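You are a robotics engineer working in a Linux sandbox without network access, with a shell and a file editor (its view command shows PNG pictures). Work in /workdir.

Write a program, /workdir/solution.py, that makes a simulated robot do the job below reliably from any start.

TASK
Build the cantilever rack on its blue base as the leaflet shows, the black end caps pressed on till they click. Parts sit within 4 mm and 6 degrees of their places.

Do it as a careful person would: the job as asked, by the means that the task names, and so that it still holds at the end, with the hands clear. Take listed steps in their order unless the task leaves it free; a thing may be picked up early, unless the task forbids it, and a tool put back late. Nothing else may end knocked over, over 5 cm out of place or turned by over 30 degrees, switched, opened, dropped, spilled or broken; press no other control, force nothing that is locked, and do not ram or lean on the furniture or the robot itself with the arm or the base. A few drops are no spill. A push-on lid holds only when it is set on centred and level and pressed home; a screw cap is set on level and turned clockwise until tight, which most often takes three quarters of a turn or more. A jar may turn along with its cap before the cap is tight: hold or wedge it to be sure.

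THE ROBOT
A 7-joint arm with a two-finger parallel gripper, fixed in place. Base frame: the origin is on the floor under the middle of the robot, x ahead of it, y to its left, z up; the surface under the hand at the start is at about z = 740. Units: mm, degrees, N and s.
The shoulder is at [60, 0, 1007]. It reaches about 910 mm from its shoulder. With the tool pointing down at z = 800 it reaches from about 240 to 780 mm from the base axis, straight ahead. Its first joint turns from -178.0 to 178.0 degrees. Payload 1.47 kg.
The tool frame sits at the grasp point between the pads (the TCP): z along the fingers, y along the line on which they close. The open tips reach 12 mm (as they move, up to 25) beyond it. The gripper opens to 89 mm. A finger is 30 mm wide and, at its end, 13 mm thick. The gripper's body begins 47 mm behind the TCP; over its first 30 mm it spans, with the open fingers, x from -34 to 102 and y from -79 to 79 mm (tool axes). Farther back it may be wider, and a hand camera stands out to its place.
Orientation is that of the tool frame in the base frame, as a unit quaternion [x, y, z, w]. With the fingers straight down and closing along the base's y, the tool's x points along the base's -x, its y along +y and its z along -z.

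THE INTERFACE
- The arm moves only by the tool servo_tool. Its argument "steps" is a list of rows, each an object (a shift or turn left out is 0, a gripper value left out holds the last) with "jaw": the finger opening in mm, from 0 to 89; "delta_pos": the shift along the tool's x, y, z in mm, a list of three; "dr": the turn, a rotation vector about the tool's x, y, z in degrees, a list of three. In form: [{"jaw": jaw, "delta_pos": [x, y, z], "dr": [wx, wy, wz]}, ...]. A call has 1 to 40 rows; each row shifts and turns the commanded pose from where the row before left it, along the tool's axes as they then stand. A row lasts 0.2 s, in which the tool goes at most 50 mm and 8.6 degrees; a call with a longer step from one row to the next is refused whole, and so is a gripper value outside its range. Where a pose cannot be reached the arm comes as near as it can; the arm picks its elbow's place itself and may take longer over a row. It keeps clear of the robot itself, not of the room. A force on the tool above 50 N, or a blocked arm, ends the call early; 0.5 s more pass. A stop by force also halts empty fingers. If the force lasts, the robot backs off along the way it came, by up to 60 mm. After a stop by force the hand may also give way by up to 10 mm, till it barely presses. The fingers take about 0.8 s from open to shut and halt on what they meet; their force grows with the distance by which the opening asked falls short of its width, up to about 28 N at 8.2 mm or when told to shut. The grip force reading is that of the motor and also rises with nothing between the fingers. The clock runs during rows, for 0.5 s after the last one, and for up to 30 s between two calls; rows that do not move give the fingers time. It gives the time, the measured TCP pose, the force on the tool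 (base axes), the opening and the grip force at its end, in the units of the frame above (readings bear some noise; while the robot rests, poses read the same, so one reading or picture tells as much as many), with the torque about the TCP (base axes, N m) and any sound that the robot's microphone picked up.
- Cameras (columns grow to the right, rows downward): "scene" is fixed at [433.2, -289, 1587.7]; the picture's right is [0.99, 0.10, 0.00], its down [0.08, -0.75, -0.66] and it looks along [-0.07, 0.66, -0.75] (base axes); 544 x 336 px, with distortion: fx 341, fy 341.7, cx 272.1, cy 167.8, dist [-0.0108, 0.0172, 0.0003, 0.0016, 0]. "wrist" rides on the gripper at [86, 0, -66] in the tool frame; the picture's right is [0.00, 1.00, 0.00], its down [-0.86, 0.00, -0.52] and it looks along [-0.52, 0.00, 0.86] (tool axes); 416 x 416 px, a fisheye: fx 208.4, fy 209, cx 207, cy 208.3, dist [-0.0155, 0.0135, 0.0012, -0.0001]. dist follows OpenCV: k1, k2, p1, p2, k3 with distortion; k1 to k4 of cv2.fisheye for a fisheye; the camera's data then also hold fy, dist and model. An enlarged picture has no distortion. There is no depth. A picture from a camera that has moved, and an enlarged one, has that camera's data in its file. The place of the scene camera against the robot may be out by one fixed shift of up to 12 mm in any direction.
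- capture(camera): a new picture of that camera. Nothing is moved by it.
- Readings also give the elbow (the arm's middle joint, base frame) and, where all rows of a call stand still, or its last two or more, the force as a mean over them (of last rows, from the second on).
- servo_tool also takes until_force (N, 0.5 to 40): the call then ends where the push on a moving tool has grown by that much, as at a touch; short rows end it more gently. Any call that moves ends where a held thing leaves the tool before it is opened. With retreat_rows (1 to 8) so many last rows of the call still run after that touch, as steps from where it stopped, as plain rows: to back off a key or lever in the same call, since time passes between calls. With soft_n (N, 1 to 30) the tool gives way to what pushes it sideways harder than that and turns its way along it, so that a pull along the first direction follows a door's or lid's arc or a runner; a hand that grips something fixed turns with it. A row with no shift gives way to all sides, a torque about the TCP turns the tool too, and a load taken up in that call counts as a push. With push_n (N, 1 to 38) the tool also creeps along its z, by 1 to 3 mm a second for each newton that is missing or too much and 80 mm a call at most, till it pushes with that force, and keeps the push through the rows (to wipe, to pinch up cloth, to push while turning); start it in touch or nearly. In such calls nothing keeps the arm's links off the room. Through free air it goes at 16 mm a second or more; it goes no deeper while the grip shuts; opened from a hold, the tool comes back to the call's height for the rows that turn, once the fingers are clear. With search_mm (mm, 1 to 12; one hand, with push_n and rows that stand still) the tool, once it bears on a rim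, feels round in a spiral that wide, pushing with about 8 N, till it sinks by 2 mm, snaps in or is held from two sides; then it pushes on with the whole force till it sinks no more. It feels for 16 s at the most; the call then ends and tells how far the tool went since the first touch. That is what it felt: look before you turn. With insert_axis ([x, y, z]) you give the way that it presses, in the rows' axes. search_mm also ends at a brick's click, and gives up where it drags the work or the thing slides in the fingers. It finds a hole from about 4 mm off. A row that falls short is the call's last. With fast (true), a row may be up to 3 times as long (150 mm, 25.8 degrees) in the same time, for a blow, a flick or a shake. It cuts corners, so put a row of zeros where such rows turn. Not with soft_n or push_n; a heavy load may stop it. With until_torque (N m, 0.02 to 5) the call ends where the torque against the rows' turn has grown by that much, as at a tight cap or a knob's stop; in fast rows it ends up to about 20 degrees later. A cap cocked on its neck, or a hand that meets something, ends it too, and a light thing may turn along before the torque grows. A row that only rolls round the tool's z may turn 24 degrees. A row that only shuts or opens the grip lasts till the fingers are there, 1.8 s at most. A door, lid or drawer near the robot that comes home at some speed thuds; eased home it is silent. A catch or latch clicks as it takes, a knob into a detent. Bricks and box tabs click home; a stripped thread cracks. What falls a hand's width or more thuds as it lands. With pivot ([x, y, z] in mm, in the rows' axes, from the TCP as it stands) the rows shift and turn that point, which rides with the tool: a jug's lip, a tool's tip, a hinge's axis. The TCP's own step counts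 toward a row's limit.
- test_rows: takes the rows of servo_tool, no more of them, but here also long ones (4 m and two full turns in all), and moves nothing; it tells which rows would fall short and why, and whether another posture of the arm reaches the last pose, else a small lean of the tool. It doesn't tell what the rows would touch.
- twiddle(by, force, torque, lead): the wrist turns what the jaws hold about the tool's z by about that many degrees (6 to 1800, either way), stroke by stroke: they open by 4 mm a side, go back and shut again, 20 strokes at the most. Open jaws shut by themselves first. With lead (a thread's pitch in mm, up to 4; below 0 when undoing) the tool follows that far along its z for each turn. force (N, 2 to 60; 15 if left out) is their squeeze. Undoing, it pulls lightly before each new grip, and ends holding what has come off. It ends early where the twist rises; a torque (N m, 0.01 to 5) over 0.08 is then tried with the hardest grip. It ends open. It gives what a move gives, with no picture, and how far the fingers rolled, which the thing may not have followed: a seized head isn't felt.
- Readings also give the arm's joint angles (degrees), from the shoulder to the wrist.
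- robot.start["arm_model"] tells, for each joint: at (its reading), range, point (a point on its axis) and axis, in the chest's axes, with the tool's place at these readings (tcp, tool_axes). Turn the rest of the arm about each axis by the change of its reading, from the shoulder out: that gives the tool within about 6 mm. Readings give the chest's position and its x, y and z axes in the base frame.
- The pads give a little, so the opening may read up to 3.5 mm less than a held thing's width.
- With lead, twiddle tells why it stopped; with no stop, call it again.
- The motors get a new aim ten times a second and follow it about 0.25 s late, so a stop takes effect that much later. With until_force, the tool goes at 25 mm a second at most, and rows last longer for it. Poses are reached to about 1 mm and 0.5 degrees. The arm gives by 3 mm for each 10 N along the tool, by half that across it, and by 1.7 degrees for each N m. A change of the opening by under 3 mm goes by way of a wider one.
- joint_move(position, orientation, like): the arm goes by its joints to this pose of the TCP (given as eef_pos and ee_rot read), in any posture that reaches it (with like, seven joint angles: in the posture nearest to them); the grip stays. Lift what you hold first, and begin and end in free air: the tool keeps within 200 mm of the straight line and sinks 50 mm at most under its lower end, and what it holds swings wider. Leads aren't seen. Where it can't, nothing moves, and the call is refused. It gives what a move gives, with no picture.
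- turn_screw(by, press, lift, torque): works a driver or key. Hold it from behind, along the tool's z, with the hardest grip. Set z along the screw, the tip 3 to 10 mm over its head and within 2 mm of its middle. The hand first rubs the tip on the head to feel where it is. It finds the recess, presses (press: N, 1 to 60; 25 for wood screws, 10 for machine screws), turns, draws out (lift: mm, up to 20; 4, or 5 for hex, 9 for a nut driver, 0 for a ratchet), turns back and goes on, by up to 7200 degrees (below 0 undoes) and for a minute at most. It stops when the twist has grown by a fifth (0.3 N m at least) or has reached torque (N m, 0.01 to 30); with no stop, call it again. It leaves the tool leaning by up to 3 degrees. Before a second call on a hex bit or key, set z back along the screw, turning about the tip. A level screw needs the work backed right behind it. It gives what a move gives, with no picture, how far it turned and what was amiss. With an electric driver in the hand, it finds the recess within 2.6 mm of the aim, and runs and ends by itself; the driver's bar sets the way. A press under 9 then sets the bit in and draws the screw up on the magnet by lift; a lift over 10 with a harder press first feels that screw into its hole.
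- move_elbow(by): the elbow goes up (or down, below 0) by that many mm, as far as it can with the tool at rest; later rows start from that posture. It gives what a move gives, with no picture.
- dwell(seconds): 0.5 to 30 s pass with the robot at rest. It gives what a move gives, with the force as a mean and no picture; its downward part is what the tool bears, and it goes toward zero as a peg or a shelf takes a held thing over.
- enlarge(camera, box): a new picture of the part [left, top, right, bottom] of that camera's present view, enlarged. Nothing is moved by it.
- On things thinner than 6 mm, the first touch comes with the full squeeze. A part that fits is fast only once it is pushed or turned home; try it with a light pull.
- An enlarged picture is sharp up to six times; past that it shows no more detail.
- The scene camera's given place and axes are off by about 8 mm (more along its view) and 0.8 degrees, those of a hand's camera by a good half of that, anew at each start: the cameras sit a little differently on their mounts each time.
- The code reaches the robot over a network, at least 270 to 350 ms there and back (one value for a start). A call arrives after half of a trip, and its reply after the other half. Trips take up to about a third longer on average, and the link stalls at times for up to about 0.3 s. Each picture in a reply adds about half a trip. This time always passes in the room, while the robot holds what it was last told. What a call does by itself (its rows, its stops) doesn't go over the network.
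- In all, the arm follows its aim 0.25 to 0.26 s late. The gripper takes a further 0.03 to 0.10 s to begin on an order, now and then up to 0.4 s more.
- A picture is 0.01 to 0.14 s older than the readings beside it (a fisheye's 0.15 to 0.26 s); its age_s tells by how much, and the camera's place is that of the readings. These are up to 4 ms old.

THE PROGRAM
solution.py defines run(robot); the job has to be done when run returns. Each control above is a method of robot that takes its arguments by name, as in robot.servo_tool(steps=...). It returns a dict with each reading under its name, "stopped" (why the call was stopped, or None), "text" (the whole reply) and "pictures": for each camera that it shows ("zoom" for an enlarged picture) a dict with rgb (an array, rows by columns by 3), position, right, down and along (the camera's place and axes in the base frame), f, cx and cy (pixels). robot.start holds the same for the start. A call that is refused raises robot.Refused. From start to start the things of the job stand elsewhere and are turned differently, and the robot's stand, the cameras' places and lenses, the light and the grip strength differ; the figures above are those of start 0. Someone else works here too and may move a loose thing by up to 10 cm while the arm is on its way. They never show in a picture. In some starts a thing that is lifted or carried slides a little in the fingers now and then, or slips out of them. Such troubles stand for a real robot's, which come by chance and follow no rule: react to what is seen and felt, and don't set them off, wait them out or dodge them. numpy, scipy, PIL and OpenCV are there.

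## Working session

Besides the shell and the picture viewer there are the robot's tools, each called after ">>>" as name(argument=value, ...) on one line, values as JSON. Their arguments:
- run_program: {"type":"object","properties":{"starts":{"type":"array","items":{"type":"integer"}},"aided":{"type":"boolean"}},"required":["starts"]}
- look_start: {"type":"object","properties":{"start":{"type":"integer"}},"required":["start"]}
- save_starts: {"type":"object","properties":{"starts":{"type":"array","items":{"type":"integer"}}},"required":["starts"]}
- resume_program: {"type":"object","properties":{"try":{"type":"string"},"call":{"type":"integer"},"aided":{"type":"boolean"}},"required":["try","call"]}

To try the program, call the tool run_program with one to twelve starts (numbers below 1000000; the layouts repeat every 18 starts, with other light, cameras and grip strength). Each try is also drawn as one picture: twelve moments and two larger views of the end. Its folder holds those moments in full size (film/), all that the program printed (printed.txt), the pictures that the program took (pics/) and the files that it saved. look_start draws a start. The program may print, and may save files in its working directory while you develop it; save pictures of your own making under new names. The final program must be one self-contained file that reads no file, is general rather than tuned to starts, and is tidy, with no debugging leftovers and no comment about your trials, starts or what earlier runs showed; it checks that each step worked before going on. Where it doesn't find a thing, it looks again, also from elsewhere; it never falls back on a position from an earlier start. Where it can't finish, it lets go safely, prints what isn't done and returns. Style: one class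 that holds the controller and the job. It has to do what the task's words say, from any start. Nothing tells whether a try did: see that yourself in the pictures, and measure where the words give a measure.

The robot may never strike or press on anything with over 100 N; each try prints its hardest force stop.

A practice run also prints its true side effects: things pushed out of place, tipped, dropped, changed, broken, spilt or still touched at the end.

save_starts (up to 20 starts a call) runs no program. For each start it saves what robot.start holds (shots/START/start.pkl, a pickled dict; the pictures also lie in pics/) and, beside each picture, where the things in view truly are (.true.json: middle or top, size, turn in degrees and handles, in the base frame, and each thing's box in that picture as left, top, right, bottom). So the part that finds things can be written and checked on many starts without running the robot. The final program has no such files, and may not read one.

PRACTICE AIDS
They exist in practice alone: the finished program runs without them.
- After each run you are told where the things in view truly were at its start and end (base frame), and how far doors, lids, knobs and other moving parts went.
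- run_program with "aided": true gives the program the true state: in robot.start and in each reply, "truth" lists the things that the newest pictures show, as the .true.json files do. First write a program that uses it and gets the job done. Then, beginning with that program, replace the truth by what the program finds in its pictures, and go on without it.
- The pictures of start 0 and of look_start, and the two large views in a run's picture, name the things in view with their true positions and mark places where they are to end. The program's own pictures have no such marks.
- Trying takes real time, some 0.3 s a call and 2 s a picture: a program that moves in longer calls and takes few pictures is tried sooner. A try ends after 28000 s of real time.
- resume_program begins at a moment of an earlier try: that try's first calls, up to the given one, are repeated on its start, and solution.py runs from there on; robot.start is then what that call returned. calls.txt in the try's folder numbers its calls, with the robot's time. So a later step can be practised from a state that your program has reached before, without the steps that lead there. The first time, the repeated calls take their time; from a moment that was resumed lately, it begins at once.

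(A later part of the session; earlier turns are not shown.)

```bash
cd /workdir/dev/src; cat h_move.py i_plan.py
```

```text
    # ------------------------------------------------------------ moving

    def call(self, control, **arguments):
        reply = getattr(self.robot, control)(**arguments)
        self.resting = control in ('dwell', 'enlarge')
        if 'eef_pos' in reply:
            self.reading = reply
            self.tool = frame(Rotation.from_quat(reply['ee_rot']).as_matrix(), reply['eef_pos'] - self.bias)
            self.carry_along()
            if self.held and (reply['finger_gap'] < 3 or 'left the tool' in str(reply['stopped'])):
                lost, self.held = self.held, None
                self.forget(lost)
                raise Stuck(f'the {lost.kind} slipped out of the fingers')
        return reply

    def forget(self, thing):
        """Strike a thing from what is known, and note its spot for another look."""
        self.things.remove(thing)
        self.doubts.append(thing.pose[:3, 3].copy())
        if thing.slot:
            thing.slot.part = None

    def carry_along(self):
        if self.held:
            self.held.pose = self.tool @ self.grip

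    @property
    def joints(self):
        return np.array(self.reading['joint angles'], float)

    def obstacles(self, *without):
        """The boxes of all that stands on the table and around it, but these things and what is held."""
        boxes = [self.scenery(self.held, *without)[0], [POLE, COLUMN], self.reserved]
        return np.concatenate(boxes + [leaflet.pose @ LEAFLET_BACK for leaflet in self.all_of('leaflet')])

    def free_space(self, joints, enough):
        """How near the arm, the hand and what it holds come to anything in each posture."""
        body = np.concatenate([HAND, fingers(self.reading['finger_gap'])]
                              + ([self.grip @ SHAPES[self.held.kind].boxes] if self.held else []))
        obstacles = np.concatenate([self.obstacles(), [GROUND]])
        return np.minimum(clearance(tool_poses(joints)[:, None] @ body, obstacles, enough),
                          self.arm_space(joints, enough))

    def arm_space(self, joints, enough, *without):
        obstacles = np.concatenate([self.obstacles(*without), [GROUND]])
        return clearance(link_boxes(joints), obstacles[(obstacles != COLUMN).any((1, 2))], enough)

    def is_free(self, start, end):
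        """Whether the way between two postures, straight in the joints, keeps well clear of everything."""
        share = np.linspace(0, 1, int(np.abs(end - start).max() / 2.5) + 3)
        joints = start + share[:, None] * (end - start)
        space = self.free_space(joints, 30)
        places = tool_poses(joints)[:, :3, 3]
        need = np.minimum(space[0] - 1 + 0.1 * np.linalg.norm(places - places[0], axis=1),
                          space[-1] - 1 + 0.1 * np.linalg.norm(places - places[-1], axis=1))
        return (space >= np.minimum(need, 25)).all()

    def exposure(self, joints):
        """How badly the held part would fare if it fell in each posture: from a height, or near the table's edge."""
        places = (tool_poses(joints) @ self.grip)[:, :3, 3]
        inset = -box_distance(places * (1, 1, 0) + TABLE_Z * UP, self.table.top[None])[:, 0]
        return (places[:, 2] - TABLE_Z) / 120 + np.clip(100 - inset, 0, 130) / 30

    def waypoints(self, ends):
        """Postures that lie scattered above two postures and between them, and some with the arm drawn in."""
        near = ends[0] + np.r_[np.zeros(36), np.ones(36), self.random.random(40)][:, None] * (ends[1] - ends[0])
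        poses = tool_poses(near)
        poses[72:, 2, 3] = tool_poses(ends)[:, 2, 3].min()
        for pose, offset in zip(poses, self.random.uniform((-200, -110, 10), (160, 110, 400), (len(near), 3))):
            pose[:3, 3] += turn(z=azimuth(pose[:3, 3]))[:3, :3] @ offset * self.random.uniform(0.25, 1)
        over, reached = solve_joints(poses, near, 7)
        tucked = ends[0] + self.random.integers(0, 3, (16, 7)) / 2 * (ends[1] - ends[0])
        tucked[:, 1:4:2] = self.random.uniform((-30, 60), (15, 120), (16, 2))
        nodes = np.vstack([over[reached & (np.abs(over - near).max(1) < 90)], tucked])
        return nodes[np.isfinite(awkwardness(nodes))]

    def route(self, goal, direct):
        """A short free way from here to the posture goal; with a part in the hand, a low one over the table."""
        ends = np.array([self.joints, goal])
        if direct and not self.held and self.is_free(*ends):
            return [goal]
        nodes = self.waypoints(ends)
        space = self.free_space(nodes, 60)
        nodes, cramp = np.vstack([ends, nodes[space > 26]]), np.r_[0, 0, 60 - space[space > 26]]
        length = np.linalg.norm((nodes[:, None] - nodes) * (1, 1, 1, 1, 0.4, 0.4, 0.2), axis=2) + 20
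        if self.held:
            middles = self.exposure((nodes[:, None] + nodes).reshape(-1, 7) / 2).reshape(length.shape)
            length *= 1 + (4 * middles + middles.diagonal() + middles.diagonal()[:, None]) / 6
        length += 20 + cramp + cramp[:, None]
        if not direct:
            length[0, 1] = length[1, 0] = np.inf
        free = set()
        for _ in range(400):
            distance, previous = dijkstra(length, indices=0, return_predecessors=True)
            if np.isinf(distance[1]):
                break
            way = [1]
            while way[0]:
                way.insert(0, previous[way[0]])
            for i, j in sorted(set(zip(way, way[1:])) - free, key=min):
                if not self.is_free(nodes[i], nodes[j]):
                    length[i, j] = length[j, i] = np.inf
                    break
                free.add((i, j))
            else:
                return list(nodes[way[1:]])
        return []

    def swing_to(self, goal):
        """Move the joints straight to this posture, in legs that keep near the straight line."""
        start = self.joints
        span = np.abs(goal - start).max()
        places = tool_poses(start + np.linspace(0, 1, 9)[:, None] * (goal - start))[:, :3, 3]
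        bulge = np.linalg.norm(places - np.linspace(places[0], places[-1], 9), axis=1).max()
        if bulge < 110 and places[:, 2].min() > places[[0, -1], 2].min() - 25 and span < 170:
            pose = tool_poses(goal[None])[0]
            try:
                return span < 0.3 or self.check(self.call(
                    'joint_move', position=pose[:3, 3].tolist(), like=goal.tolist(),
                    orientation=Rotation.from_matrix(pose[:3, :3]).as_quat().tolist()))
            except self.robot.Refused:
                if span < 30:
                    raise
        self.swing_to((start + goal) / 2)
        return self.swing_to(goal)

    def check(self, reply):
        """A move that was to be free and was stopped has met something that isn't known."""
        if reply['stopped']:
            self.doubts.append(self.tool[:3, 3].copy())
            raise Stuck(f"a move was stopped: {reply['stopped']}")

    def travel(self, goal):
        """Go to this posture by a free way."""
        direct = True
        for _ in range(4):
            try:
                for joints in self.route(goal, direct):
                    self.swing_to(joints)
                    if (joints == goal).all():
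                        return
            except self.robot.Refused:
                direct = False
        raise Stuck('there is no free way')

    def go(self, tool, like):
        """Bring the tool to this pose by a free way, in a posture like the given one."""
        joints, reached = solve_joints(tool[None], like[None])
        if not reached[0]:
            raise Stuck('a pose is out of reach')
        self.travel(joints[0])

    def glide(self, *poses, pace=40.0, **options):
        """Move the tool through these poses on straight lines, at pace mm a row, then let it come to rest."""
        rows, last = [], self.tool
        for pose in poses:
            step = difference(last, pose)
            count = int(max(np.linalg.norm(step[:3]) / pace, np.linalg.norm(step[3:]) / 7)) + 1
            for aim in [stepped(last, step * (k + 1) / count) for k in range(count)]:
                row = difference(last, aim).round(1)
                rows.append({'delta_pos': row[:3].tolist(), 'dr': row[3:].tolist()})
                last = stepped(last, row)
        rows.append({})
        for first in range(0, len(rows), 40):
            reply = self.call('servo_tool', steps=rows[first:first + 40], **options)
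            if reply['stopped']:
                break
        return reply

    def set_jaw(self, gap):
        return self.call('servo_tool', steps=[{'jaw': float(gap)}])

    # ------------------------------------------------------------ looking

    def photograph(self, points, least=26):
        """An enlarged picture of these points from where the hand is."""
        if not self.resting:
            self.call('dwell', seconds=0.5)
        lens = self.robot.start['pictures']['wrist']
        shown = np.isinf(ray_hits(self.mount[:3, 3], moved(inverse(self.tool), points), HAND[:3])).all(1)
        local = moved(inverse(self.tool @ self.mount), points[shown] if shown.any() else points)
        angle = np.arctan2(np.hypot(*local[:, :2].T), local[:, 2])
        pixels = unit(local[:, :2]) * angle[:, None] * lens['f'] + (lens['cx'], lens['cy'])
        half = np.clip(np.ptp(pixels, axis=0).max() / 2, least, 0.68 * lens['f'])
        middle = np.clip((pixels.min(0) + pixels.max(0)) / 2, half, np.array(lens['rgb'].shape[1::-1]) - half)
        reply = self.call('enlarge', camera='wrist', box=np.r_[middle - half, middle + half].astype(int).tolist())
        view = self.make_view(reply['pictures']['zoom'], self.reading['finger_gap'])
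        self.bias += 0.3 * (self.tool - view.tool)[:3, 3]
        self.tool = view.tool
        self.carry_along()
        return view

    def look(self, centre, reach, earlier=(), distances=(300, 380, 460), leans=(12, 24, 36), rolls=(0,), near=None):
        """Picture a disc from a free place, and from another side than the earlier views do."""
        poses, slants = [], []
        for distance, lean, heading, roll in product(distances, leans, range(0, 360, 30), rolls):
            back = (turn(z=heading) @ turn(y=lean))[:3, 2]
            place = centre + distance * back
            outward = turn(z=azimuth(place) + roll)[:3, 0]
            side = unit(np.cross(outward, back))
            axes = np.array([np.cross(back, side), side, -back]).T
            poses.append(frame(axes, place) @ turn(y=min(20, 2500 / reach + 3)) @ shift(*-CAMERA[:3, 3]))
            slants.append(np.r_[back, distance])
        slants = np.array(slants)
        joints, cost = postures(np.array(poses))
        cost += slants[:, 3] / 150 + np.abs(joints - (self.joints if near is None else near)).max(1) / 90
        cost += 2 * (slants[:, 2] > np.cos(np.radians(min(leans) + 1)))
        for view in earlier:
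            parallax = np.degrees(np.arccos(slants[:, :3] @ unit((view.tool @ CAMERA)[:3, 3] - centre) * 0.9999))
            cost += (np.maximum(45 - parallax, 0) / 18) ** 2
        tall = self.scenery(self.held)[0]
        tall = tall[box_distance(centre[None], tall)[0] > 25]
        if len(tall):
            hits = ray_hits(centre, centre + slants[:, :3], tall @ np.diag([1.2, 1.2, 1.2, 1]))
            cost += 5 * (hits.min(1) < slants[:, 3])
        good = np.flatnonzero(np.isfinite(cost))
        good = good[self.free_space(joints[good], 30) >= 30]
        for k in good[np.argsort(cost[good])][:4]:
            try:
                self.travel(joints[k])
            except Stuck:
                continue
            return [self.photograph(centre + reach * np.r_[np.eye(3)[:2], -np.eye(3)[:2]] @ unit(poses[k][:3, :3].T))]
        return []

    def look_round(self, centre, reach, sides, **options):
        views = []
        for _ in range(sides):
            views += self.look(centre, reach, views, **options)
        return views

    # ------------------------------------------------------------ planning

    def loose(self, *kinds):
        return [thing for thing in self.things
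                if thing.kind in (kinds or PARTS) and thing.slot is None and thing is not self.held]

    def rack(self):
        return [thing for thing in self.things if thing.slot]

    @staticmethod
    def site(pose, cost=0.0, way=WAY_DOWN, thing=None, slot=None, askew=0.0):
        """A pose at which a part is taken or left, its way there, and how much wider than usual the fingers open."""
        return Record(pose=pose, cost=cost, way=way, thing=thing, slot=slot, askew=askew)

    def is_clear(self, kind, pose, way, least, *without):
        """Whether a part has room on its way to this pose."""
        shifts = np.vstack([np.linspace(a, b, 5)[:-1] for a, b in zip(way, way[1:])])
        bodies = displaced(pose[None], shifts[None])[0][:, None] @ SHAPES[kind].boxes
        return clearance(bodies, self.obstacles(*without), least + 1).min() > least

    def sources(self, thing, askew):
        """The sites at which a part can be taken: as it lies, or askew, so that the closing fingers turn it."""
        kind, pose = thing.kind, thing.pose
        cost = 2 * thing.tries + 25 * (not self.is_clear(kind, pose, WAY_DOWN, -3, thing))
        if kind == 'pin' and abs(pose[2, 2]) < 0.8:
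            pose = pose @ turn(z=np.degrees(np.arctan2(pose[2, 1], pose[2, 0])))
        sites = [self.site(pose @ same, cost, thing=thing) for same in SYMMETRIES.get(kind, [turn()])]
        spine = pose @ SPINES[kind][0]
        if askew and abs(spine[2, 2]) < 0.8:
            reach = int(SHAPES[kind].reach / 35)
            turns = [(UP, angle, abs(angle)) for angle in (-40, -20, 20, 40)]
            turns += [(spine[:3, 2], angle, abs(angle) / 4) for angle in (-36, -18, 18, 36)]
            for step, (axis, angle, wider) in product(range(-reach, reach + 1), turns):
                middle = spine[:3, 3] + 28 * step * spine[:3, 2]
                turned = shift(*middle) @ turn(*axis * angle) @ shift(*-middle) @ pose
                sites.append(self.site(turned, cost + 4 + abs(angle) / 4, thing=thing, askew=wider))
        return sites

    def goals(self, slots):
        sites = []
        for slot in slots:
            seat = seat_of(slot)
            if self.is_clear(slot.kind, seat, way_in(slot.kind, seat), -1, *self.rack()):
                sites += [self.site(seat @ same, slot.misses, way_in(slot.kind, seat), slot=slot)
                          for same in SYMMETRIES.get(slot.kind, [turn()])]
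        return sites

    def free_spots(self, reach, count):
        """Spots of the table that have room for a thing, are easy to reach and lie far from anything tall."""
        cells = self.table.cells[::3, ::3].reshape(-1, 3)
        boxes = np.concatenate([self.obstacles(), self.finished_rack()])
        room = np.minimum(box_distance(cells, boxes).min(1), self.table.inset[::3, ::3].ravel() - 25)
        tall = moved(boxes, CORNERS)[:, :, 2].max(1) > TABLE_Z + 90
        merit = np.minimum(room, reach + 40) + 0.2 * np.minimum(box_distance(cells, boxes[tall]).min(1), 250)
        merit -= 0.4 * np.maximum(np.abs(radius(cells) - 460) - 70, 0)
        spots = []
        for _ in range(count):
            spots.append(cells[merit.argmax()])
            merit[np.linalg.norm(cells - spots[-1], axis=1) < 130] = -np.inf
        return spots

    def stations(self, kind, rests=None):
        """Sites on free spots of the table at which a part can be set down."""
        form = SHAPES[kind]
        sites = []
        for spot, (rest, cost), heading in product(self.free_spots(form.reach, 4), rests or RESTS[kind], range(0, 360, 30)):
            pose = turn(z=azimuth(spot) + heading) @ rest
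            pose[:3, 3] = spot - UP * moved(pose, form.vertices)[:, 2].min()
            sites.append(self.site(pose, cost))
        bodies = np.array([site.pose for site in sites])[:, None] @ form.boxes
        inset = -box_distance(moved(bodies, CORNERS).reshape(-1, 3), self.table.top[None]).reshape(len(sites), -1).min(1)
        room = clearance(bodies, self.obstacles(), 25)
        return [site for site, free, gap in zip(sites, room, inset) if free > 20 and gap > 35]

    def access(self, sites, grasps, widths):
        """What it costs to have the hand at each site with its grasp and width, and the arm's posture there."""
        tools = np.array([site.pose for site in sites]) @ grasps
        gaps = np.minimum(widths + PLAY + [site.askew for site in sites], WIDE_OPEN)
        sizes, which = np.unique(np.c_[gaps, gaps - widths], axis=0, return_inverse=True)
        hands = np.array([fingers(gap, stroke) for gap, stroke in sizes])[which]
        cost, joints = np.zeros(len(sites)), np.zeros((len(sites), 7))
        ways = np.array([site.way for site in sites])
        back = standoff(tools)[:, :3, 3] - tools[:, :3, 3]
        inward = -40 * tools[:, :3, 2]
        path = displaced(tools, np.stack([ways[:, 2], ways[:, 1] / 2, ways[:, 1], ways[:, :2].mean(1), ways[:, 0],
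                                          inward / 2, inward, back], axis=1))
        for thing in dict.fromkeys(site.thing for site in sites):
            solid = np.concatenate([self.obstacles(thing), [GROUND]])
            todo = np.flatnonzero([site.thing is thing for site in sites])
            for stages, (body, least, enough) in product((slice(1), slice(1, None)), ((hands, 1.2, 4), (HAND, 2, 16))):
                bodies = path[todo, stages, None] @ (HAND if body is HAND else body[todo, None])
                gap = clearance(bodies.reshape(len(todo), np.prod(bodies.shape[1:3]), 4, 4), solid, enough)
                cost[todo] += np.where(gap > least, enough / 7 * ((enough - gap) / (enough - least)) ** 2, np.inf)
                todo = todo[gap > least]
            todo = todo[[sites[k].askew > 0 for k in todo]]
            if len(todo):
                bodies = tools[todo, None] @ np.array([np.r_[fingers(gap), HAND] for gap in gaps[todo]])
                cost[todo[clearance(bodies, thing.pose @ SHAPES[thing.kind].boxes, 2) < 1.5]] = np.inf
        todo = np.flatnonzero(np.isfinite(cost))
        joints[todo], price = postures(tools[todo])
        cost[todo] += price / 2
        for stage in (0, 4, 7):
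            todo = np.flatnonzero(np.isfinite(cost))
            there, reached = solve_joints(path[todo, stage], joints[todo], 5)
            reached &= (np.abs(there - joints[todo]).max(1, initial=0) < 50) & (self.arm_space(there, 15) > 12)
            cost[todo] += np.where(reached, awkwardness(there) / 6, np.inf)
        return cost, joints

    def basic_costs(self, sites, grasps, widths, touches):
        """What each site costs with each grasp before any obstacle but the table is heeded."""
        poses = np.array([site.pose for site in sites])
        sizes, which = np.unique(widths, return_inverse=True)
        tips = np.array([fingers(width + PLAY)[:2] for width in sizes])[which]
        ends = np.concatenate([grasps[:, None] @ tips, grasps[:, None] @ HAND[1:5]], axis=1)
        corners = moved(ends, CORNERS).reshape(-1, 3).astype(np.float32)
        ups, up = np.unique(poses[:, 2, :3].round(4), axis=0, return_inverse=True)
        lowest = np.array([(corners @ row).reshape(len(grasps), -1).min(1) for row in ups])[up] + poses[:, 2, 3:]
        slant = np.degrees(np.arccos(np.clip(-poses[:, 2, :3] @ grasps[:, :3, 2].T, -1, 1)))
        cost = np.array([site.cost for site in sites])[:, None] + (slant / 60) ** 2
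        for row, site in zip(cost, sites):
            if site.askew:
                row[np.linalg.norm(moved(site.pose - site.thing.pose, touches), axis=1) > 7] = np.inf
        return np.where((lowest > TABLE_Z + 1.2) & (slant < 97), cost, np.inf)

    def plan(self, kind, sources, stations, goals):
        """The first move of the cheapest chain that brings a part from the hand or from a source to a goal.

        A link of the chain is a site and a grasp. Links start with a guessed cost, and those on the most
        promising chains are worked out until a whole chain is known.
        """
        if not goals or not (sources or self.held):
            return None
        grasps, widths, touches, quality = GRASPS[kind]
        if self.held:
            grasps, widths, quality = np.r_[grasps, [inverse(self.grip)]], np.r_[widths, self.width], np.r_[quality, 0]
        sites = sources + stations + goals
        start, via, end = np.split(np.arange(len(sites)), np.cumsum([len(sources), len(stations)]))
        basic = self.basic_costs(sites, grasps, widths, touches) + quality
        for row, site in zip(basic, sources):
            for failed in site.thing.failed:
                row += 4 * ((np.abs(site.pose @ grasps - failed) @ (30, 30, 30, 1)).max(1) < 20)
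        if self.held and self.held.tries > 1:
            basic[end, -1] += 10 * self.held.tries
        cost, known, joints = basic + 2.5, np.zeros(basic.shape, bool), {}
        while True:
            taken = np.r_[np.full(len(grasps) - 1, np.inf), 0] if self.held else cost[start].min(0)
            before, after = [taken], [cost[end].min(0)]
            for reach in (before, after) * 3:
                rest = (cost[via] + reach[-1]).min(1, keepdims=True) + 3
                reach.append(np.minimum(reach[-1], (cost[via] + rest).min(0, initial=np.inf)))
            through = cost.copy()
            through[start] += after[-1]
            through[end] += before[-1]
            through[via] += 3 + np.minimum(before[-1] + (cost[via] + after[-1]).min(1, keepdims=True),
                                           after[-1] + (cost[via] + before[-1]).min(1, keepdims=True))
            total = (before[-1] + after[0]).min()
            if np.isinf(total):
                return None
            if not (~known & (through < total + 1e-6)).any():
                break
            order = np.argsort(np.where(known, np.inf, through), axis=None)[:250 + known.sum() // 4]
            i, j = np.unravel_index(order[(~known & np.isfinite(through)).ravel()[order]], cost.shape)
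            price, posture = self.access([sites[k] for k in i], grasps[j], widths[j])
            cost[i, j], known[i, j] = basic[i, j] + price, True
            joints.update(zip(zip(i, j), posture))
        if self.held:
            j = len(grasps) - 1
            i = np.r_[via, end][through[np.r_[via, end], j].argmin()]
        else:
            i, j = np.unravel_index(through[start].argmin(), cost[start].shape)
        return Record(site=sites[i], grasp=grasps[j], width=widths[j], joints=joints[i, j], cost=total)

    def plan_from(self, things, stations, goals):
        """A plan for one of these loose parts; the hand stands askew to it only if it can't be had otherwise."""
        for askew in (False, True) if things else ():
            move = self.plan(things[0].kind, [site for thing in things for site in self.sources(thing, askew)],
                             stations, goals)
            if move:
                return move
        return None
```

```bash
cd /workdir/dev/src; cat j_act.py k_job.py
```

```text
    # ------------------------------------------------------------ measuring

    def outline_of(self, thing, margin):
        """Points round a thing that a picture of it has to take in."""
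        return (moved(thing.pose, SHAPES[thing.kind].edge[::5])[:, None] + margin * CORNERS).reshape(-1, 3)

    def confirm(self, thing, views):
        """Fit a loose part anew to these close views, and tell whether each of them shows it there."""
        kind = thing.kind
        sights = self.sights(views, kind, thing.pose, thing)
        labels = self.unclaimed(views, SHAPES[kind].colours[0], thing)
        pose = self.appraise(kind, thing.pose, sights, labels, (6, 4), thing).pose
        best = self.best_variant(kind, pose, sights, labels, thing)
        pose = best.pose
        if kind in ('upright', 'pin', 'cap') and abs(pose[2, 2]) > 0.995:
            pose = frame(position=pose[:3, 3]) @ turn(*np.degrees(np.cross(pose[:3, 2], UP * np.sign(pose[2, 2])))) @ frame(pose[:3, :3])
            pose = self.fit(kind, pose, sights, (2, 1.5), firmness((3, 3, 3, 0.01, 0.01, 5)))[0]
        if kind == 'pin':
            pose = pose @ turn(z=-difference(thing.pose, pose)[5])
        area, right, _ = self.coverage(kind, pose, sights, labels).T
        LOG('confirm', kind, difference(thing.pose, pose), round(best.share, 2), right / (area + 1), TRUTH(kind, pose))
        strict = 0.6 if any(np.linalg.norm(spot - pose[:3, 3]) < 8 for spot in self.rejected) else 1
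        if best.share < 0.45 * strict or (right < 0.55 * strict * area - 20).any():
            self.rejected.append(thing.pose[:3, 3])
            return False
        thing.pose = pose
        return True

    def refine_near(self, spot, views, *without):
        """Correct the poses of what lies close to a spot, where these views show it well."""
        for thing in self.things:
            boxes = thing.pose @ SHAPES[thing.kind].boxes
            if thing not in without and not thing.slot and thing.kind != 'leaflet' and box_distance(spot[None], boxes).min() < 55:
                sights = self.sights(views, thing.kind, thing.pose, thing)
                holds = FLAT if thing.kind not in PARTS else firmness((1, 1, 1, 1, 1, 1))
                pose, share = self.fit(thing.kind, thing.pose, sights, (4, 3, 2), holds)
                if share > 0.6 and len(sights) > 1:
                    thing.pose = pose

    def measure_grip(self, beside=np.zeros((0, 3))):
        """Picture the held part and fit how it sits between the pads; gives the view, and whether it has slid."""
        kind, form = self.held.kind, SHAPES[self.held.kind]
        view = self.photograph(np.vstack([self.outline_of(self.held, 14), beside]))
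        eye = view.tool @ self.mount
        votes = np.float32(VOTES[form.colours[0]])
        votes[[OTHER, WOOD, BLACK]] = -0.2, -0.2, 1 if kind == 'cap' else -0.1
        votes = votes[view.label]
        votes[outline_mask(view, eye, view.hand[:-2], 0) & (view.label == BLACK)] = 0 if kind == 'cap' else -0.3
        maps = [*edge_maps(view), votes, np.float32(~outline_mask(view, eye, view.hand[-2:], 2))]

        def climb(slides, stages, price):
            for spread, count, tolerance in stages:
                children = np.repeat(slides, count, axis=0)
                slides = np.vstack([np.zeros(4), slides, self.random.normal(children, spread)])
                merits = grip_merits(form, view, inverse(self.mount) @ slid(self.firm_grip, slides), maps, tolerance)
                merits -= price * np.linalg.norm(slides * (1, 3, 1, 0.7), axis=1)
                slides = slides[np.argsort(-merits)[:20]]
            return slides[0], merits.max()

        _, firm = climb(np.zeros((1, 4)), [((0.6, 0.3, 0.6, 0.4), 100, 0.3)], 0.03)
        slide, merit = climb(np.outer((-35, -12, 0, 12, 35), (0, 0, 0, 1)),
                             [((6, 0, 6, 9), 400, 1.8), ((1.5, 0.2, 1.5, 1.5), 30, 0.9),
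                              ((0.7, 0.2, 0.7, 0.7), 30, 0.3), ((0.4, 0.2, 0.4, 0.4), 20, 0.3)], 0.008)
        has_slid = merit > firm + 0.13 and np.linalg.norm(slide) > 2.5
        if has_slid:
            self.firm_grip = slid(self.firm_grip, slide[None])[0]
        holds = firmness((0.4, 0.3, 0.4, 0.3, 0.3, 0.3), inverse(self.firm_grip) @ PINCH)
        pose = view.tool @ self.firm_grip
        pose, share = self.fit(kind, pose, self.sights([view], kind, pose, self.held), (2, 1.5), holds)
        self.grip = inverse(view.tool) @ pose if share > 0.45 else self.firm_grip
        self.carry_along()
        LOG('grip', kind, 'SLID' * int(has_slid), slide, '%.2f %.2f %.2f' % (firm, merit, share), TRUTH(kind, self.held.pose, view.tool))
        return view, has_slid

    def move_in_rack(self, thing, pose):
        """Give a part of the rack a new pose, and move along all that it bears."""
        slots = [slot for step in self.steps[1:] for slot in step if slot.part and slot.part is not thing]
        offsets = [inverse(seat_of(slot)) @ slot.part.pose for slot in slots]
        thing.pose = pose
        for slot, offset in zip(slots, offsets):
            slot.part.pose = seat_of(slot) @ offset

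    def measure_bearers(self, slot, views):
        """Correct the poses of the parts that bear a place, and tell whether they are seen about where they were."""
        seen = False
        for thing in [bearer.part for bearer, _ in slot.seats]:
            sights = self.sights(views, thing.kind, thing.pose, thing)
            pose, share = self.fit(thing.kind, thing.pose, sights, (4, 3, 2, 1.5), rack_play(thing.kind))
            LOG('bearer', thing.kind, difference(thing.pose, pose), round(share, 2), TRUTH(thing.kind, pose))
            if share > 0.4:
                self.move_in_rack(thing, pose)
                seen = True
        return seen

    # ------------------------------------------------------------ handling

    def opening(self, tool, width, *without):
        """The widest of a few openings at which the fingers have room at this pose."""
        gaps = np.minimum(width + np.array([24, 16, PLAY]), WIDE_OPEN)
        room = clearance(tool @ np.array([fingers(gap) for gap in gaps]), self.obstacles(*without), 5)
        return gaps[np.argmax(room >= min(room[-1], 4))]

    def trim(self, tool, point):
        """Bring the hand to this pose more closely than one move does, above all this point of its frame."""
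        for left in (3, 2, 1, 0):
            error = (tool - self.tool)[:3] @ np.r_[point, 1]
            twist = difference(self.tool, tool)[3:]
            if (np.linalg.norm(error) < 1.2 - 0.15 * left and np.abs(twist).max() < 0.7 - 0.12 * left) or not left:
                break
            self.glide(shift(*0.75 * error) @ self.tool @ shift(*point) @ turn(*0.75 * twist) @ shift(*-point))
        LOG('trim', 3 - left, error, twist)

    def take(self, move):
        """Look at the part from two sides and pick it up; or only note where it is, if it isn't as it was."""
        site, thing = move.site, move.site.thing
        before, tool = thing.pose, site.pose @ move.grasp
        thing.tries += 0.25
        self.set_jaw(self.opening(tool, move.width + site.askew, thing))
        views = self.look(before[:3, 3], SHAPES[thing.kind].reach + 20, [Record(tool=standoff(tool))],
                          distances=(230, 300, 380), leans=(28, 40), near=move.joints)
        if self.is_gone(thing, views, 1):
            return self.forget(thing)
        try:
            self.go(standoff(tool), move.joints)
        except Stuck:
            thing.failed.append(tool)
            raise
        views.append(self.photograph(self.outline_of(thing, 15)))
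        if not self.confirm(thing, views):
            return self.forget(thing)
        change = difference(before, thing.pose)
        site.pose = thing.pose @ inverse(before) @ site.pose
        tool = site.pose @ move.grasp
        self.refine_near(tool[:3, 3], views, thing)
        cramped = np.isinf(self.access([site], move.grasp[None], np.array([move.width]))[0][0])
        if np.linalg.norm(change[:3]) > 5 or np.linalg.norm(change[3:]) > 8 or (cramped and thing.tries % 1 < 0.5):
            return None
        return self.grasp(thing, tool, move)

    def grasp(self, thing, tool, move):
        """Go in to a part, shut the fingers on it and lift it."""
        thing.tries += 1
        thing.failed.append(tool)
        try:
            self.glide(tool @ shift(z=-40), tool, until_force=8)
            if np.linalg.norm(difference(self.tool, tool)[:3]) > 5:
                raise Stuck(f'the fingers met something on their way to the {thing.kind}')
            self.trim(tool, np.zeros(3))
            miss = difference(self.tool, tool)
            gap = self.set_jaw(0)['finger_gap']
            LOG('took', miss, gap, self.reading['gripper_force'])
            if not -3.5 < gap - move.width < 2 + move.site.askew:
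                raise Stuck(f'the fingers shut at {gap:.0f} mm on the {thing.kind}')
            self.held, self.width = thing, move.width
            self.grip = self.firm_grip = shift(miss[0], 0, miss[2]) @ turn(y=miss[4]) @ inverse(move.grasp)
            if self.glide(shift(z=30) @ self.tool, until_force=16)['stopped']:
                self.glide(tool, until_force=8)
                raise Stuck(f'the {thing.kind} is caught')
        except Stuck:
            self.let_go(move.width + move.site.askew, thing)
            raise
        thing.tries, thing.failed = 0, []
        self.glide(shift(z=30) @ self.tool, until_force=16)
        self.measure_grip()

    def let_go(self, width, thing):
        """Open the fingers and draw the hand back."""
        self.held = None
        self.set_jaw(self.opening(self.tool, width, thing))
        self.glide(self.tool @ shift(z=-40), standoff(self.tool), pace=20)

    def set_down(self, move):
        """Stand or lay the held part on the table."""
        thing, pose = self.held, move.site.pose
        self.go(shift(z=60) @ pose @ inverse(self.grip), move.joints)
        if self.measure_grip()[1]:
            return
        tool = pose @ inverse(self.grip)
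        self.check(self.glide(shift(z=14) @ tool, pace=20))
        self.glide(shift(z=-4) @ tool, pace=3, until_force=3)
        LOG('down', difference(pose, thing.pose), self.reading['force'])
        thing.pose, thing.tries, thing.parked = shift(*(thing.pose - pose)[:2, 3]) @ pose, 0, True
        self.errands = [errand for errand in self.errands if errand is not thing]
        self.let_go(self.width, thing)

    def put_away(self):
        """Set the held part down in a way in which it rests well, or else as it is held."""
        kind = self.held.kind
        as_held = self.stations(kind, [(frame(self.held.pose[:3, :3]), 0)])
        move = (self.plan(kind, [], [], self.stations(kind))
                or self.plan(kind, [], [], [self.site(shift(z=z) @ site.pose, z) for site in as_held for z in (0, 6, 14)]))
        if not move:
            raise Stuck(f'there is no room to set the {kind} down')
        self.set_down(move)

    def fit_in(self, move):
        """Feed the held part into its place, or draw it back if it doesn't go home."""
        thing, slot = self.held, move.site.slot
        kind, same = thing.kind, inverse(seat_of(slot)) @ move.site.pose
        slot.misses += 1
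        self.go(shift(*move.site.way[0]) @ move.site.pose @ inverse(self.grip), move.joints)
        view, has_slid = self.measure_grip(moved(move.site.pose, SHAPES[kind].corners))
        if has_slid:
            slot.misses -= 1
            return
        if not self.measure_bearers(slot, [view]) and slot.misses % 2:
            self.inspect()
            return
        seat = seat_of(slot) @ same
        tools = [shift(*offset) @ seat @ inverse(self.grip) for offset in way_in(kind, seat)]
        self.check(self.glide(*tools[:2], pace=12))
        self.trim(tools[1], moved(self.grip @ inverse(same), np.array([TIPS[kind]]))[0])
        if not self.feed(seat):
            thing.tries += 1
            self.glide(tools[1], pace=6, until_force=20)
            self.glide(*tools[1::-1], pace=12)
            raise Stuck(f'the {kind} did not go home')
        thing.slot, slot.part, thing.pose = slot, thing, seat @ inverse(same)
        self.let_go(self.width, thing)
        if not self.is_seated(thing, [self.photograph(self.outline_of(thing, 20))], 1):
            self.inspect()

    def feed(self, seat):
        """Push the held part from the mouth of its place to its seat, feeling for the way if it catches."""
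        kind, down = self.held.kind, -seat[:3, 2]

        def short():
            return moved(inverse(seat) @ self.held.pose - np.eye(4), SHAPES[kind].corners)[:, 2].max()

        reply = self.glide(shift(*down * (DEPTHS[kind] + 14)) @ self.tool, pace=4, until_force=7)
        LOG('in', difference(seat, self.held.pose), self.reading['force'], str(self.reading['stopped'])[:18])
        if not reply['stopped']:
            return False
        axis = (down @ self.tool[:3, :3]).tolist()
        if short() > 4.5:
            self.call('servo_tool', steps=[{}] * 3, push_n=12, search_mm=4 if short() > DEPTHS[kind] - 6 else 2, insert_axis=axis)
            LOG('felt', difference(seat, self.held.pose), self.reading['force'], str(self.reading['stopped'])[:70])
        if kind == 'cap':
            for push in (12, 18, 24, 30, 36):
                reply = self.call('servo_tool', steps=[{}] * 8, push_n=push, insert_axis=axis)
                LOG('press', push, difference(seat, self.held.pose), self.reading['force'], reply.get('heard'), reply['stopped'])
                if reply.get('heard'):
                    break
        return short() < 4.5

    # ------------------------------------------------------------ keeping track

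    def is_gone(self, thing, views, least):
        """Whether so many of these views show the spot of a thing well, and most of those show it bare."""
        area, right, _ = self.coverage(thing.kind, thing.pose, self.sights(views, thing.kind, thing.pose, thing)).T
        well = area > 0.1 * SHAPES[thing.kind].area.sum()
        return well.sum() >= least and (right < 0.3 * area)[well].mean() > 0.5

    def is_seated(self, thing, views, least):
        """Whether so many of these views show a part of the rack at its seat; its pose is corrected by them."""
        kind, seat = thing.kind, seat_of(thing.slot)
        sights = self.sights(views, kind, thing.pose, thing)
        pose, share = self.fit(kind, thing.pose, sights, (4, 3, 2), rack_play(kind))
        area, right, _ = self.coverage(kind, pose, sights).T
        off = difference(seat, pose)
        LOG('seated', kind, off, round(share, 2), right / (area + 1), TRUTH(kind, pose))
        return share > 0.4 and (right > 0.7 * area + 20).sum() >= least and np.linalg.norm(off[:3]) < 3.5

    def missing(self):
        return [kind for kind in PARTS if len(self.all_of(kind)) < SHAPES[kind].count]

    def update(self, views):
        """Strike off what these views show to be gone, and find in them what is missing."""
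        self.things = [thing for thing in self.things
                       if thing.slot or thing is self.held or thing.kind == 'leaflet' or not self.is_gone(thing, views, 2)]
        return [spot for kind in self.missing() for spot in self.find(views, kind)]

    def search(self, spot):
        """Look round a spot where things may have changed."""
        self.update(self.look_round(np.r_[spot[:2], TABLE_Z + 15], 210, 3))
        LOG('search', spot, self.missing())

    def inspect(self):
        views = self.look_round(self.all_of('base')[0].pose[:3, 3] + 130 * UP, 190, 3, distances=(420, 500), leans=(36, 48))
        for thing in self.rack()[:]:
            if thing.kind != 'base':
                self.is_seated(thing, views, 1)
        return True

    # ------------------------------------------------------------ the job

    def open_slots(self):
        """The places of the leaflet's first unfinished step that are still empty."""
        return next(filter(None, ([slot for slot in step if not slot.part] for step in self.steps)), [])

    def finished_rack(self, kind='cap'):
        """The boxes of the parts that are still to come, up to the last one of this kind."""
        slots = [slot for step in self.steps for slot in step]
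        last = max(k for k, slot in enumerate(slots) if slot.kind == kind)
        return np.concatenate([np.zeros((0, 4, 4))]
                              + [seat_of(slot) @ SHAPES[slot.kind].boxes for slot in slots[:last + 1] if not slot.part])

    def is_cut_off(self, thing):
        """Whether a part would be hard to take once the rack has grown as far as it will have by then."""
        things, reserved = self.things, self.reserved
        stations = self.stations(thing.kind)
        self.things = [other for other in things if other is thing or other not in self.loose()]
        self.reserved = self.finished_rack(thing.kind)
        move = self.plan(thing.kind, self.sources(thing, False), [], stations)
        self.things, self.reserved = things, reserved
        return not move or move.cost > 16

    def make_room(self, things, boxes):
        """Have the loose part that lies nearest to these boxes set aside next; else nudge one of these things."""
        others = [other for other in self.loose() if not other.parked and other not in self.errands]
        gaps = [clearance((other.pose @ SHAPES[other.kind].boxes)[None], boxes, 200)[0] - 60 * (other.kind == 'upright')
                for other in others]
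        for k in np.argsort(gaps):
            if gaps[k] < 45 and self.plan_from([others[k]], [], self.stations(others[k].kind)):
                self.errands.append(others[k])
                return True
        return any(self.nudge(thing) for thing in things)

    def nudge(self, thing):
        return False

    def advance(self):
        """Make the next move of the job, and tell whether there was one."""
        slots = self.open_slots()
        self.errands = [thing for thing in self.errands if thing in self.things]
        kind = slots[0].kind if slots else None
        if self.held:
            wanted = self.held.kind == kind and self.held not in self.errands
            move = wanted and self.plan(kind, [], self.stations(kind), self.goals(slots))
            SHOW(move)
            if not move:
                self.put_away()
            elif move.site.slot:
                self.fit_in(move)
            else:
                self.set_down(move)
        elif self.doubts:
            self.search(self.doubts.pop())
        elif not slots:
            return not self.inspect()
        elif self.errands:
            thing = self.errands[-1]
            move = self.plan_from([thing], [], self.stations(thing.kind))
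            SHOW(move)
            if move:
                self.take(move)
            elif not self.make_room([thing], thing.pose @ SHAPES[thing.kind].boxes):
                self.errands.pop()
        elif not self.loose(kind):
            return False
        else:
            things = self.loose(kind)
            move = self.plan_from(things, self.stations(kind), self.goals(slots))
            SHOW(move)
            if move:
                self.take(move)
            elif self.plan_from(things, [], self.stations(kind)):
                return self.make_room([], np.concatenate([seat_of(slot) @ SHAPES[kind].boxes for slot in slots]))
            else:
                return self.make_room(things, np.concatenate([thing.pose @ SHAPES[kind].boxes for thing in things]))
        return True

    def build(self):
        self.errands = [thing for thing in self.loose() if self.is_cut_off(thing)]
        LOG('errands', [(t.kind, t.pose[:3, 3].round()) for t in self.errands])
        troubles = 0
        for _ in range(250):
            try:
                if troubles > 12 or not self.advance():
                    break
            except Stuck as trouble:
                LOG('STUCK', trouble)
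                troubles += 1
        LOG('END', [slot.kind for slot in self.open_slots()])
```

```bash
cd /workdir/dev; sed -n 190,270p src_ctx4/h_move.py; echo ------; cat sol_build.py; echo -----; cat devrun.py; echo ----; cat ../solution.py; echo ---; cat build.py lg.sh
```

```text
            except Stuck:
                continue
            return [self.photograph(centre + reach * np.r_[np.eye(3)[:2], -np.eye(3)[:2]] @ unit(poses[k][:3, :3].T))]
        return []

    def overview(self, heading):
        return self.look(np.r_[SHOULDER[:2], TABLE_Z] + 540 * turn(z=heading)[:3, 0], 900,
                         distances=(620, 660), leans=(6, 14, 22))

    def survey(self, sides):
        """Picture the table patch by patch from so many sides each, most closely where things lie."""
        bare = self.likelihood(self.views, self.unclaimed(self.views, GREY), VOTES[GREY], *self.over_table([10]))
        cells = self.table.cells.reshape(-1, 3)
        hidden = box_distance(cells, self.all_of('leaflet')[0].pose @ LEAFLET_BACK).min(1) < 40
        busy = cv2.blur(np.float32(bare[..., 0] < 0.15), (15, 15)).ravel() * (self.table.inset.ravel() > 15) > 0.02
        usable = (self.table.inset.ravel() > 0) & ~hidden & (radius(cells) < 900)
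        cells = cells[usable & (busy | (np.arange(len(cells)) % 7 == 0))]
        centres, patches = kmeans2(cells, 6, minit='++', seed=self.made)
        order = np.argsort(azimuth(centres) * np.sign(azimuth(self.table.top[:3, 3]) - self.joints[0] + 0.01))
        for k in order:
            reach = np.percentile(np.linalg.norm(cells[patches == k] - centres[k], axis=1), 97) + 60
            self.look_round(centres[k] + 30 * UP, reach, sides, distances=(420, 500))

    def look_round(self, centre, reach, sides, **options):
        views = []
        for _ in range(sides):
            views += self.look(centre, reach, views, **options)
        return views

    def explore(self):
        """Find the table and all that stands on it, keeping above everything until that is done."""
        self.glide(shift(z=max(1120 - self.tool[2, 3], 10)) @ self.tool)
        self.overview(azimuth(self.tool[:3, 3]))
        self.map_table(self.views)
        for heading in sorted(azimuth(self.table.top[:3, 3]) + (-22, 22), key=lambda angle: abs(angle - self.joints[0])):
            self.overview(heading)
        self.map_table(self.views)
        self.find_leaflet(self.views)
        wide = len(self.views)
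        for _ in range(3):
            self.survey(3)
            self.find_leaflet(self.views)
            base = self.place_base(self.views[wide:])
            if base:
                break
        else:
            raise Stuck('the base is not in sight')
        close = []
        for roll in (90, -90):
            close += self.look(base.pose[:3, 3], 150, close, distances=(380, 460), rolls=(roll,))
        base.pose = self.calibrate(base.pose, self.views[wide:], (6, 4, 3, 2, 2))
        self.map_table(self.views)
        del self.views[:wide]
------
import sys; sys.path.insert(0,'/workdir/dev')
from devrun import *
def run(robot):
    s,b=setup(robot)
    try: quick(b); b.build()
    except Exception: traceback.print_exc(file=sys.stdout)
    s.save(); print(len(s.pics),'real %d cpu %d'%(time.time()-s.t0,time.process_time()-s.c0))
-----
"""Helpers for development runs."""
import sys,os,re,pickle,time,traceback
import rack
from rack import *
from spy import *
np.set_printoptions(suppress=True,precision=1,linewidth=200)
def start_no(): return int(re.search(r'start(\d+)',os.getcwd()).group(1))
def snap(s,b):
    os.makedirs('snap',exist_ok=True)
    d={k:v for k,v in b.__dict__.items() if k not in ('robot','views') and not callable(v)}; d['reading']={k:v for k,v in b.reading.items() if k not in ('pictures','truth')}
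    pickle.dump(d,open('snap/%04d.pkl'%(len(s.log)+s.first),'wb'))
def restore(b,run,call):
    b.__dict__.update(pickle.load(open('/workdir/runs/%s/snap/%04d.pkl'%(run,call),'rb')))
class TimeUp(Exception): pass
def setup(robot,limit=2400):
    LOGF=open('log.txt','w')
    s=Spy(robot); s.first=0; b=s.b=RackBuilder(s)
    adv=b.advance
    def advance(*a):
        snap(s,b)
        if time.time()-s.t0>limit: raise TimeUp
        return adv(*a)
    b.advance=advance
    def log(*a): print('%d %ds'%(len(s.log),time.time()-s.t0),*[np.array(x) if isinstance(x,list) and x and isinstance(x[0],float) else x for x in a],file=LOGF,flush=True)
    def truth(kind,pose,tool=None):
        c=[x for x in s.truth or [] if x['name'].endswith(kind)]
        if not c: return ''
        p=pose[:3,3]+(31*UP if kind=='base' else 0); t=min(c,key=lambda x:np.linalg.norm(x['centre']-p))
        if np.linalg.norm(t['centre']-p)>60: return 'T?'
        e=(p-t['centre'])@(np.eye(3) if tool is None else tool[:3,:3])
        return 'T%s tilt %.0f/%.0f'%(e.round(1),np.degrees(np.arccos(np.clip(pose[2,2],-1,1))),t['tilt'])+('' if tool is None else ' G%s'%((t['centre']-tool[:3,3])@tool[:3,:3]).round(0))
    def show(m):
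        if m: log('plan',m.site.slot and m.site.slot.kind or m.site.thing and m.site.thing.kind or 'down',round(m.cost,1),m.site.pose[:3,3].round(),m.grasp[:3,3].round(),m.grasp[:3,2],m.joints.round(),'ASKEW'*bool(m.site.askew))
    rack.TRUTH=truth; rack.SHOW=show; rack.LOG=s.note=log; return s,b
def quick(b):
    g=45+(start_no()-45)%18; th=pickle.load(open(f'/workdir/dev/gt/{g}.pkl','rb'))[0]; b.table=pickle.load(open(f'/workdir/dev/gt/table{g}.pkl','rb'))
    for k,p in th: b.add(k,levelled(p)@shift(z=9.5) if k=='cap' else p)
    b.glide(shift(z=max(1120-b.tool[2,3],10))@b.tool); b.reserved=np.zeros((0,4,4))
    base=b.all_of('base')[0]; V=[]
    for roll in (0,90,-90,0): V+=b.look(base.pose[:3,3],150,V,distances=(380,460),rolls=(roll,))
    base.pose=b.calibrate(base.pose,V,(12,10,8,6,4,3,2,2)); base.slot=b.steps[0][0]; base.slot.part=base
    rack.LOG('mount',difference(CAMERA,b.mount))
----
import sys; sys.path.insert(0,'/workdir/dev')
from devrun import *
def run(robot):
    s,b=setup(robot,700)
    try:
        quick(b); b.steps=b.steps[:2]+b.steps[-1:]; b.is_cut_off=lambda t:False; b.inspect=lambda:True; b.build()
    except Exception: traceback.print_exc(file=sys.stdout)
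    s.save(); print(len(s.pics),'real %d cpu %d'%(time.time()-s.t0,time.process_time()-s.c0))
---
import glob
s=''.join(open(f).read() for f in sorted(glob.glob('/workdir/dev/src/*.py')))
open('/workdir/dev/rack.py','w').write(s)
#!/bin/bash
# lg.sh run pattern [width]
for d in /workdir/runs/$1*; do echo "== ${d##*/}"; grep -hE "$2" $d/log.txt | sed 's/  */ /g; s/\[ /[/g; s/ \]/]/g; s/\. / /g; s/\.\]/]/g' | cut -c1-${3:-150}; done
```

```bash
cd /workdir/dev; cat t_see.py; echo ----; cat t_plan.py; echo ---; cat spy.py; echo ---
```

```text
from gt import *
def diff(b,s):
    th=pickle.load(open(f'/workdir/dev/gt/{45+(s-45)%18}.pkl','rb'))[0]; out=[]
    for k,p in th:
        if k not in ('arm','tie','upright','pin'): continue
        c=b.all_of(k)
        if not c: continue
        x=min(c,key=lambda x:np.linalg.norm(x.pose[:3,3]-p[:3,3])); d=difference(p,x.pose); a=np.linalg.norm(d[3:]) if k!='pin' else np.degrees(np.arccos(min(1,p[:3,2]@x.pose[:3,2])))
        if np.linalg.norm(d[:3])>3.5 or a>9: out.append('%s@%s d%.0f a%.0f'%(k,p[:3,3].astype(int).tolist(),np.linalg.norm(d[:3]),a))
    return {k:f.count-len(b.all_of(k)) for k,f in SHAPES.items() if len(b.all_of(k))!=f.count},out
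def see(s,dbg=None):
    b,P,V=load(s); t=time.time(); tt=[]
    b.map_table(V[:3]); b.find_leaflet(V[:21]); b.place_base(V[3:21])
    if not b.all_of('base'): print(s,'no base'); return b,P,V
    B=b.all_of('base')[0]; B.pose=b.calibrate(B.pose,V[3:],(6,4,3,2,2)); b.map_table(V); tt.append(time.time()-t)
    for g in ('arm holder','upright holder','tie holder','pin holder','upright','tie','arm','pin','cap'):
        rack.DEBUG=print if g==dbg else lambda *a:0
        (b.find if g in PARTS else b.find_holder)(V[3:],g); tt.append(time.time()-t)
    print(s,difference(CAMERA,b.mount).round(1),int(tt[-1]),*diff(b,s),[(*t.pose[:3,3].astype(int).tolist(),int(np.degrees(np.arccos(t.pose[2,2])))) for t in b.all_of('cap')],flush=True)
    pickle.dump(([(x.kind,x.pose) for x in b.things],b.mount,0),open(f'/tmp/w{s}.pkl','wb'))
    return b,P,V
def one(s): see(s)
if __name__=='__main__':
    from multiprocessing import Pool
    with Pool(2) as p: p.map(one,list(map(int,sys.argv[1:])),1)
----
from gt import *
import os
class Sim(RackBuilder):
    def take(s,m):
        s.held=m.site.thing; s.grip=inverse(m.grasp); s.width=m.width; s.held.pose=m.site.pose
        s.out.append('%s%s%s[%.0f] %s'%('*' if s.held in s.errands else '',s.held.kind[:3],' ASKEW' if m.site.askew else '',m.cost,desc(m)))
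    def set_down(s,m):
        t=s.held; s.held=None; t.pose=m.site.pose; t.parked=True; s.errands=[e for e in s.errands if e is not t]; s.out[-1]+=' %s |'%desc(m); s.n+=1
    def fit_in(s,m):
        t=s.held; s.held=None; t.slot=m.site.slot; t.slot.part=t; t.pose=seat_of(t.slot); s.out[-1]+=' '+desc(m)
    def inspect(s): return True
    def shove(s,thing,move):
        s.out.append('NUDGE %s %s'%(thing.kind,(move.pose-thing.pose)[:2,3].round())); thing.pose=move.pose; thing.tries+=1
def tabled(s,cls=Sim):
    b=cls(Fake()); th,b.mount,_=pickle.load(open(f'/workdir/dev/gt/{s}.pkl','rb'))
    b.table=pickle.load(open(f'/workdir/dev/gt/table{s}.pkl','rb')); b.reserved=np.zeros((0,4,4))
    for k,p in th:
        if k=='cap': p=levelled(p)@shift(z=9.5)
        b.add(k,p)
    B=b.all_of('base')[0]; B.slot=b.steps[0][0]; B.slot.part=B; b.out=[]; b.n=0
    return b
def desc(m):
    T=m.site.pose@m.grasp
    return '%d°'%np.degrees(np.arccos(-T[2,2]))
def sim(s):
    b=tabled(s); t0=time.time(); rack.LOG=lambda *a:0; b.build(); left=b.open_slots()
    print('L%d %.0fs regrasps %d '%(s%18,time.time()-t0,b.n),'; '.join(o for o in b.out if VERB or 'NUDGE' in o or 'ASKEW' in o or o[0]=='*' or float(o.split('[')[1].split(']')[0])>LIM),
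          'FAIL %s %s'%(left[0].kind,[t.pose[:3,3].astype(int).tolist() for t in b.loose(left[0].kind)]) if left else '',flush=True)
VERB=os.environ.get('V'); LIM=float(os.environ.get('LIM',22))
if __name__=='__main__':
    from multiprocessing import Pool
    with Pool(int(os.environ.get('J',2))) as p: p.map(sim,list(map(int,sys.argv[1:])),1)
---
"""Recording proxy for development runs."""
import pickle,time,traceback,numpy as np
KNOWN={'hardest press of base, trunk or arm so far','stopped','text','time','eef_pos','ee_rot','force','moment','finger_gap','gripper_force','joint angles','elbow',"joints allow a turn about the tool's z of",'chest position','chest axes','pictures','mean force','the tool went since the first touch'}
class Spy:
    def __init__(s,robot):
        s._r=robot; s.note=print; s.b=None; s.Refused=robot.Refused; s.start=dict(robot.start); s.start.pop('truth',None); s.log=[]; s.pics=[]; s.gap=robot.start.get('finger_gap',88); s.truth=robot.start.get('truth'); s.t0=time.time(); s.c0=time.process_time()
    def __getattr__(s,name):
        def f(**k):
            if s.pics and 'things' not in s.pics[-1] and s.b: s.pics[-1].update(things=[(t.kind,t.pose.copy(),t is s.b.held,bool(t.slot)) for t in s.b.things],mount=s.b.mount,grey=s.b.greys[-1])
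            try: r=getattr(s._r,name)(**k)
            except s.Refused as e:
                s.log.append(dict(call=name,args=k,refused=str(e))); s.note('REFUSED',len(s.log),name,str(e)[:80],np.round(k.get('like',0))); raise
            r=dict(r); t=r.pop('truth',None); s.truth=t or s.truth; s.gap=r.get('finger_gap',s.gap)
            s.log.append(dict({a:b for a,b in r.items() if a!='pictures'},call=name,args=k,truth=t))
            odd=[k for k in r if k not in KNOWN and not k.startswith('stopped in row') and 'of its own' not in k]
            if odd: s.note('ODD',{k:r[k] for k in odd})
            if name=='enlarge': s.pics.append(dict(r['pictures']['zoom'],gap=s.gap,call=len(s.log),truth=t))
            return r
        return f
    def save(s): pickle.dump((s.pics,s.log),open('data.pkl','wb'))
---
```

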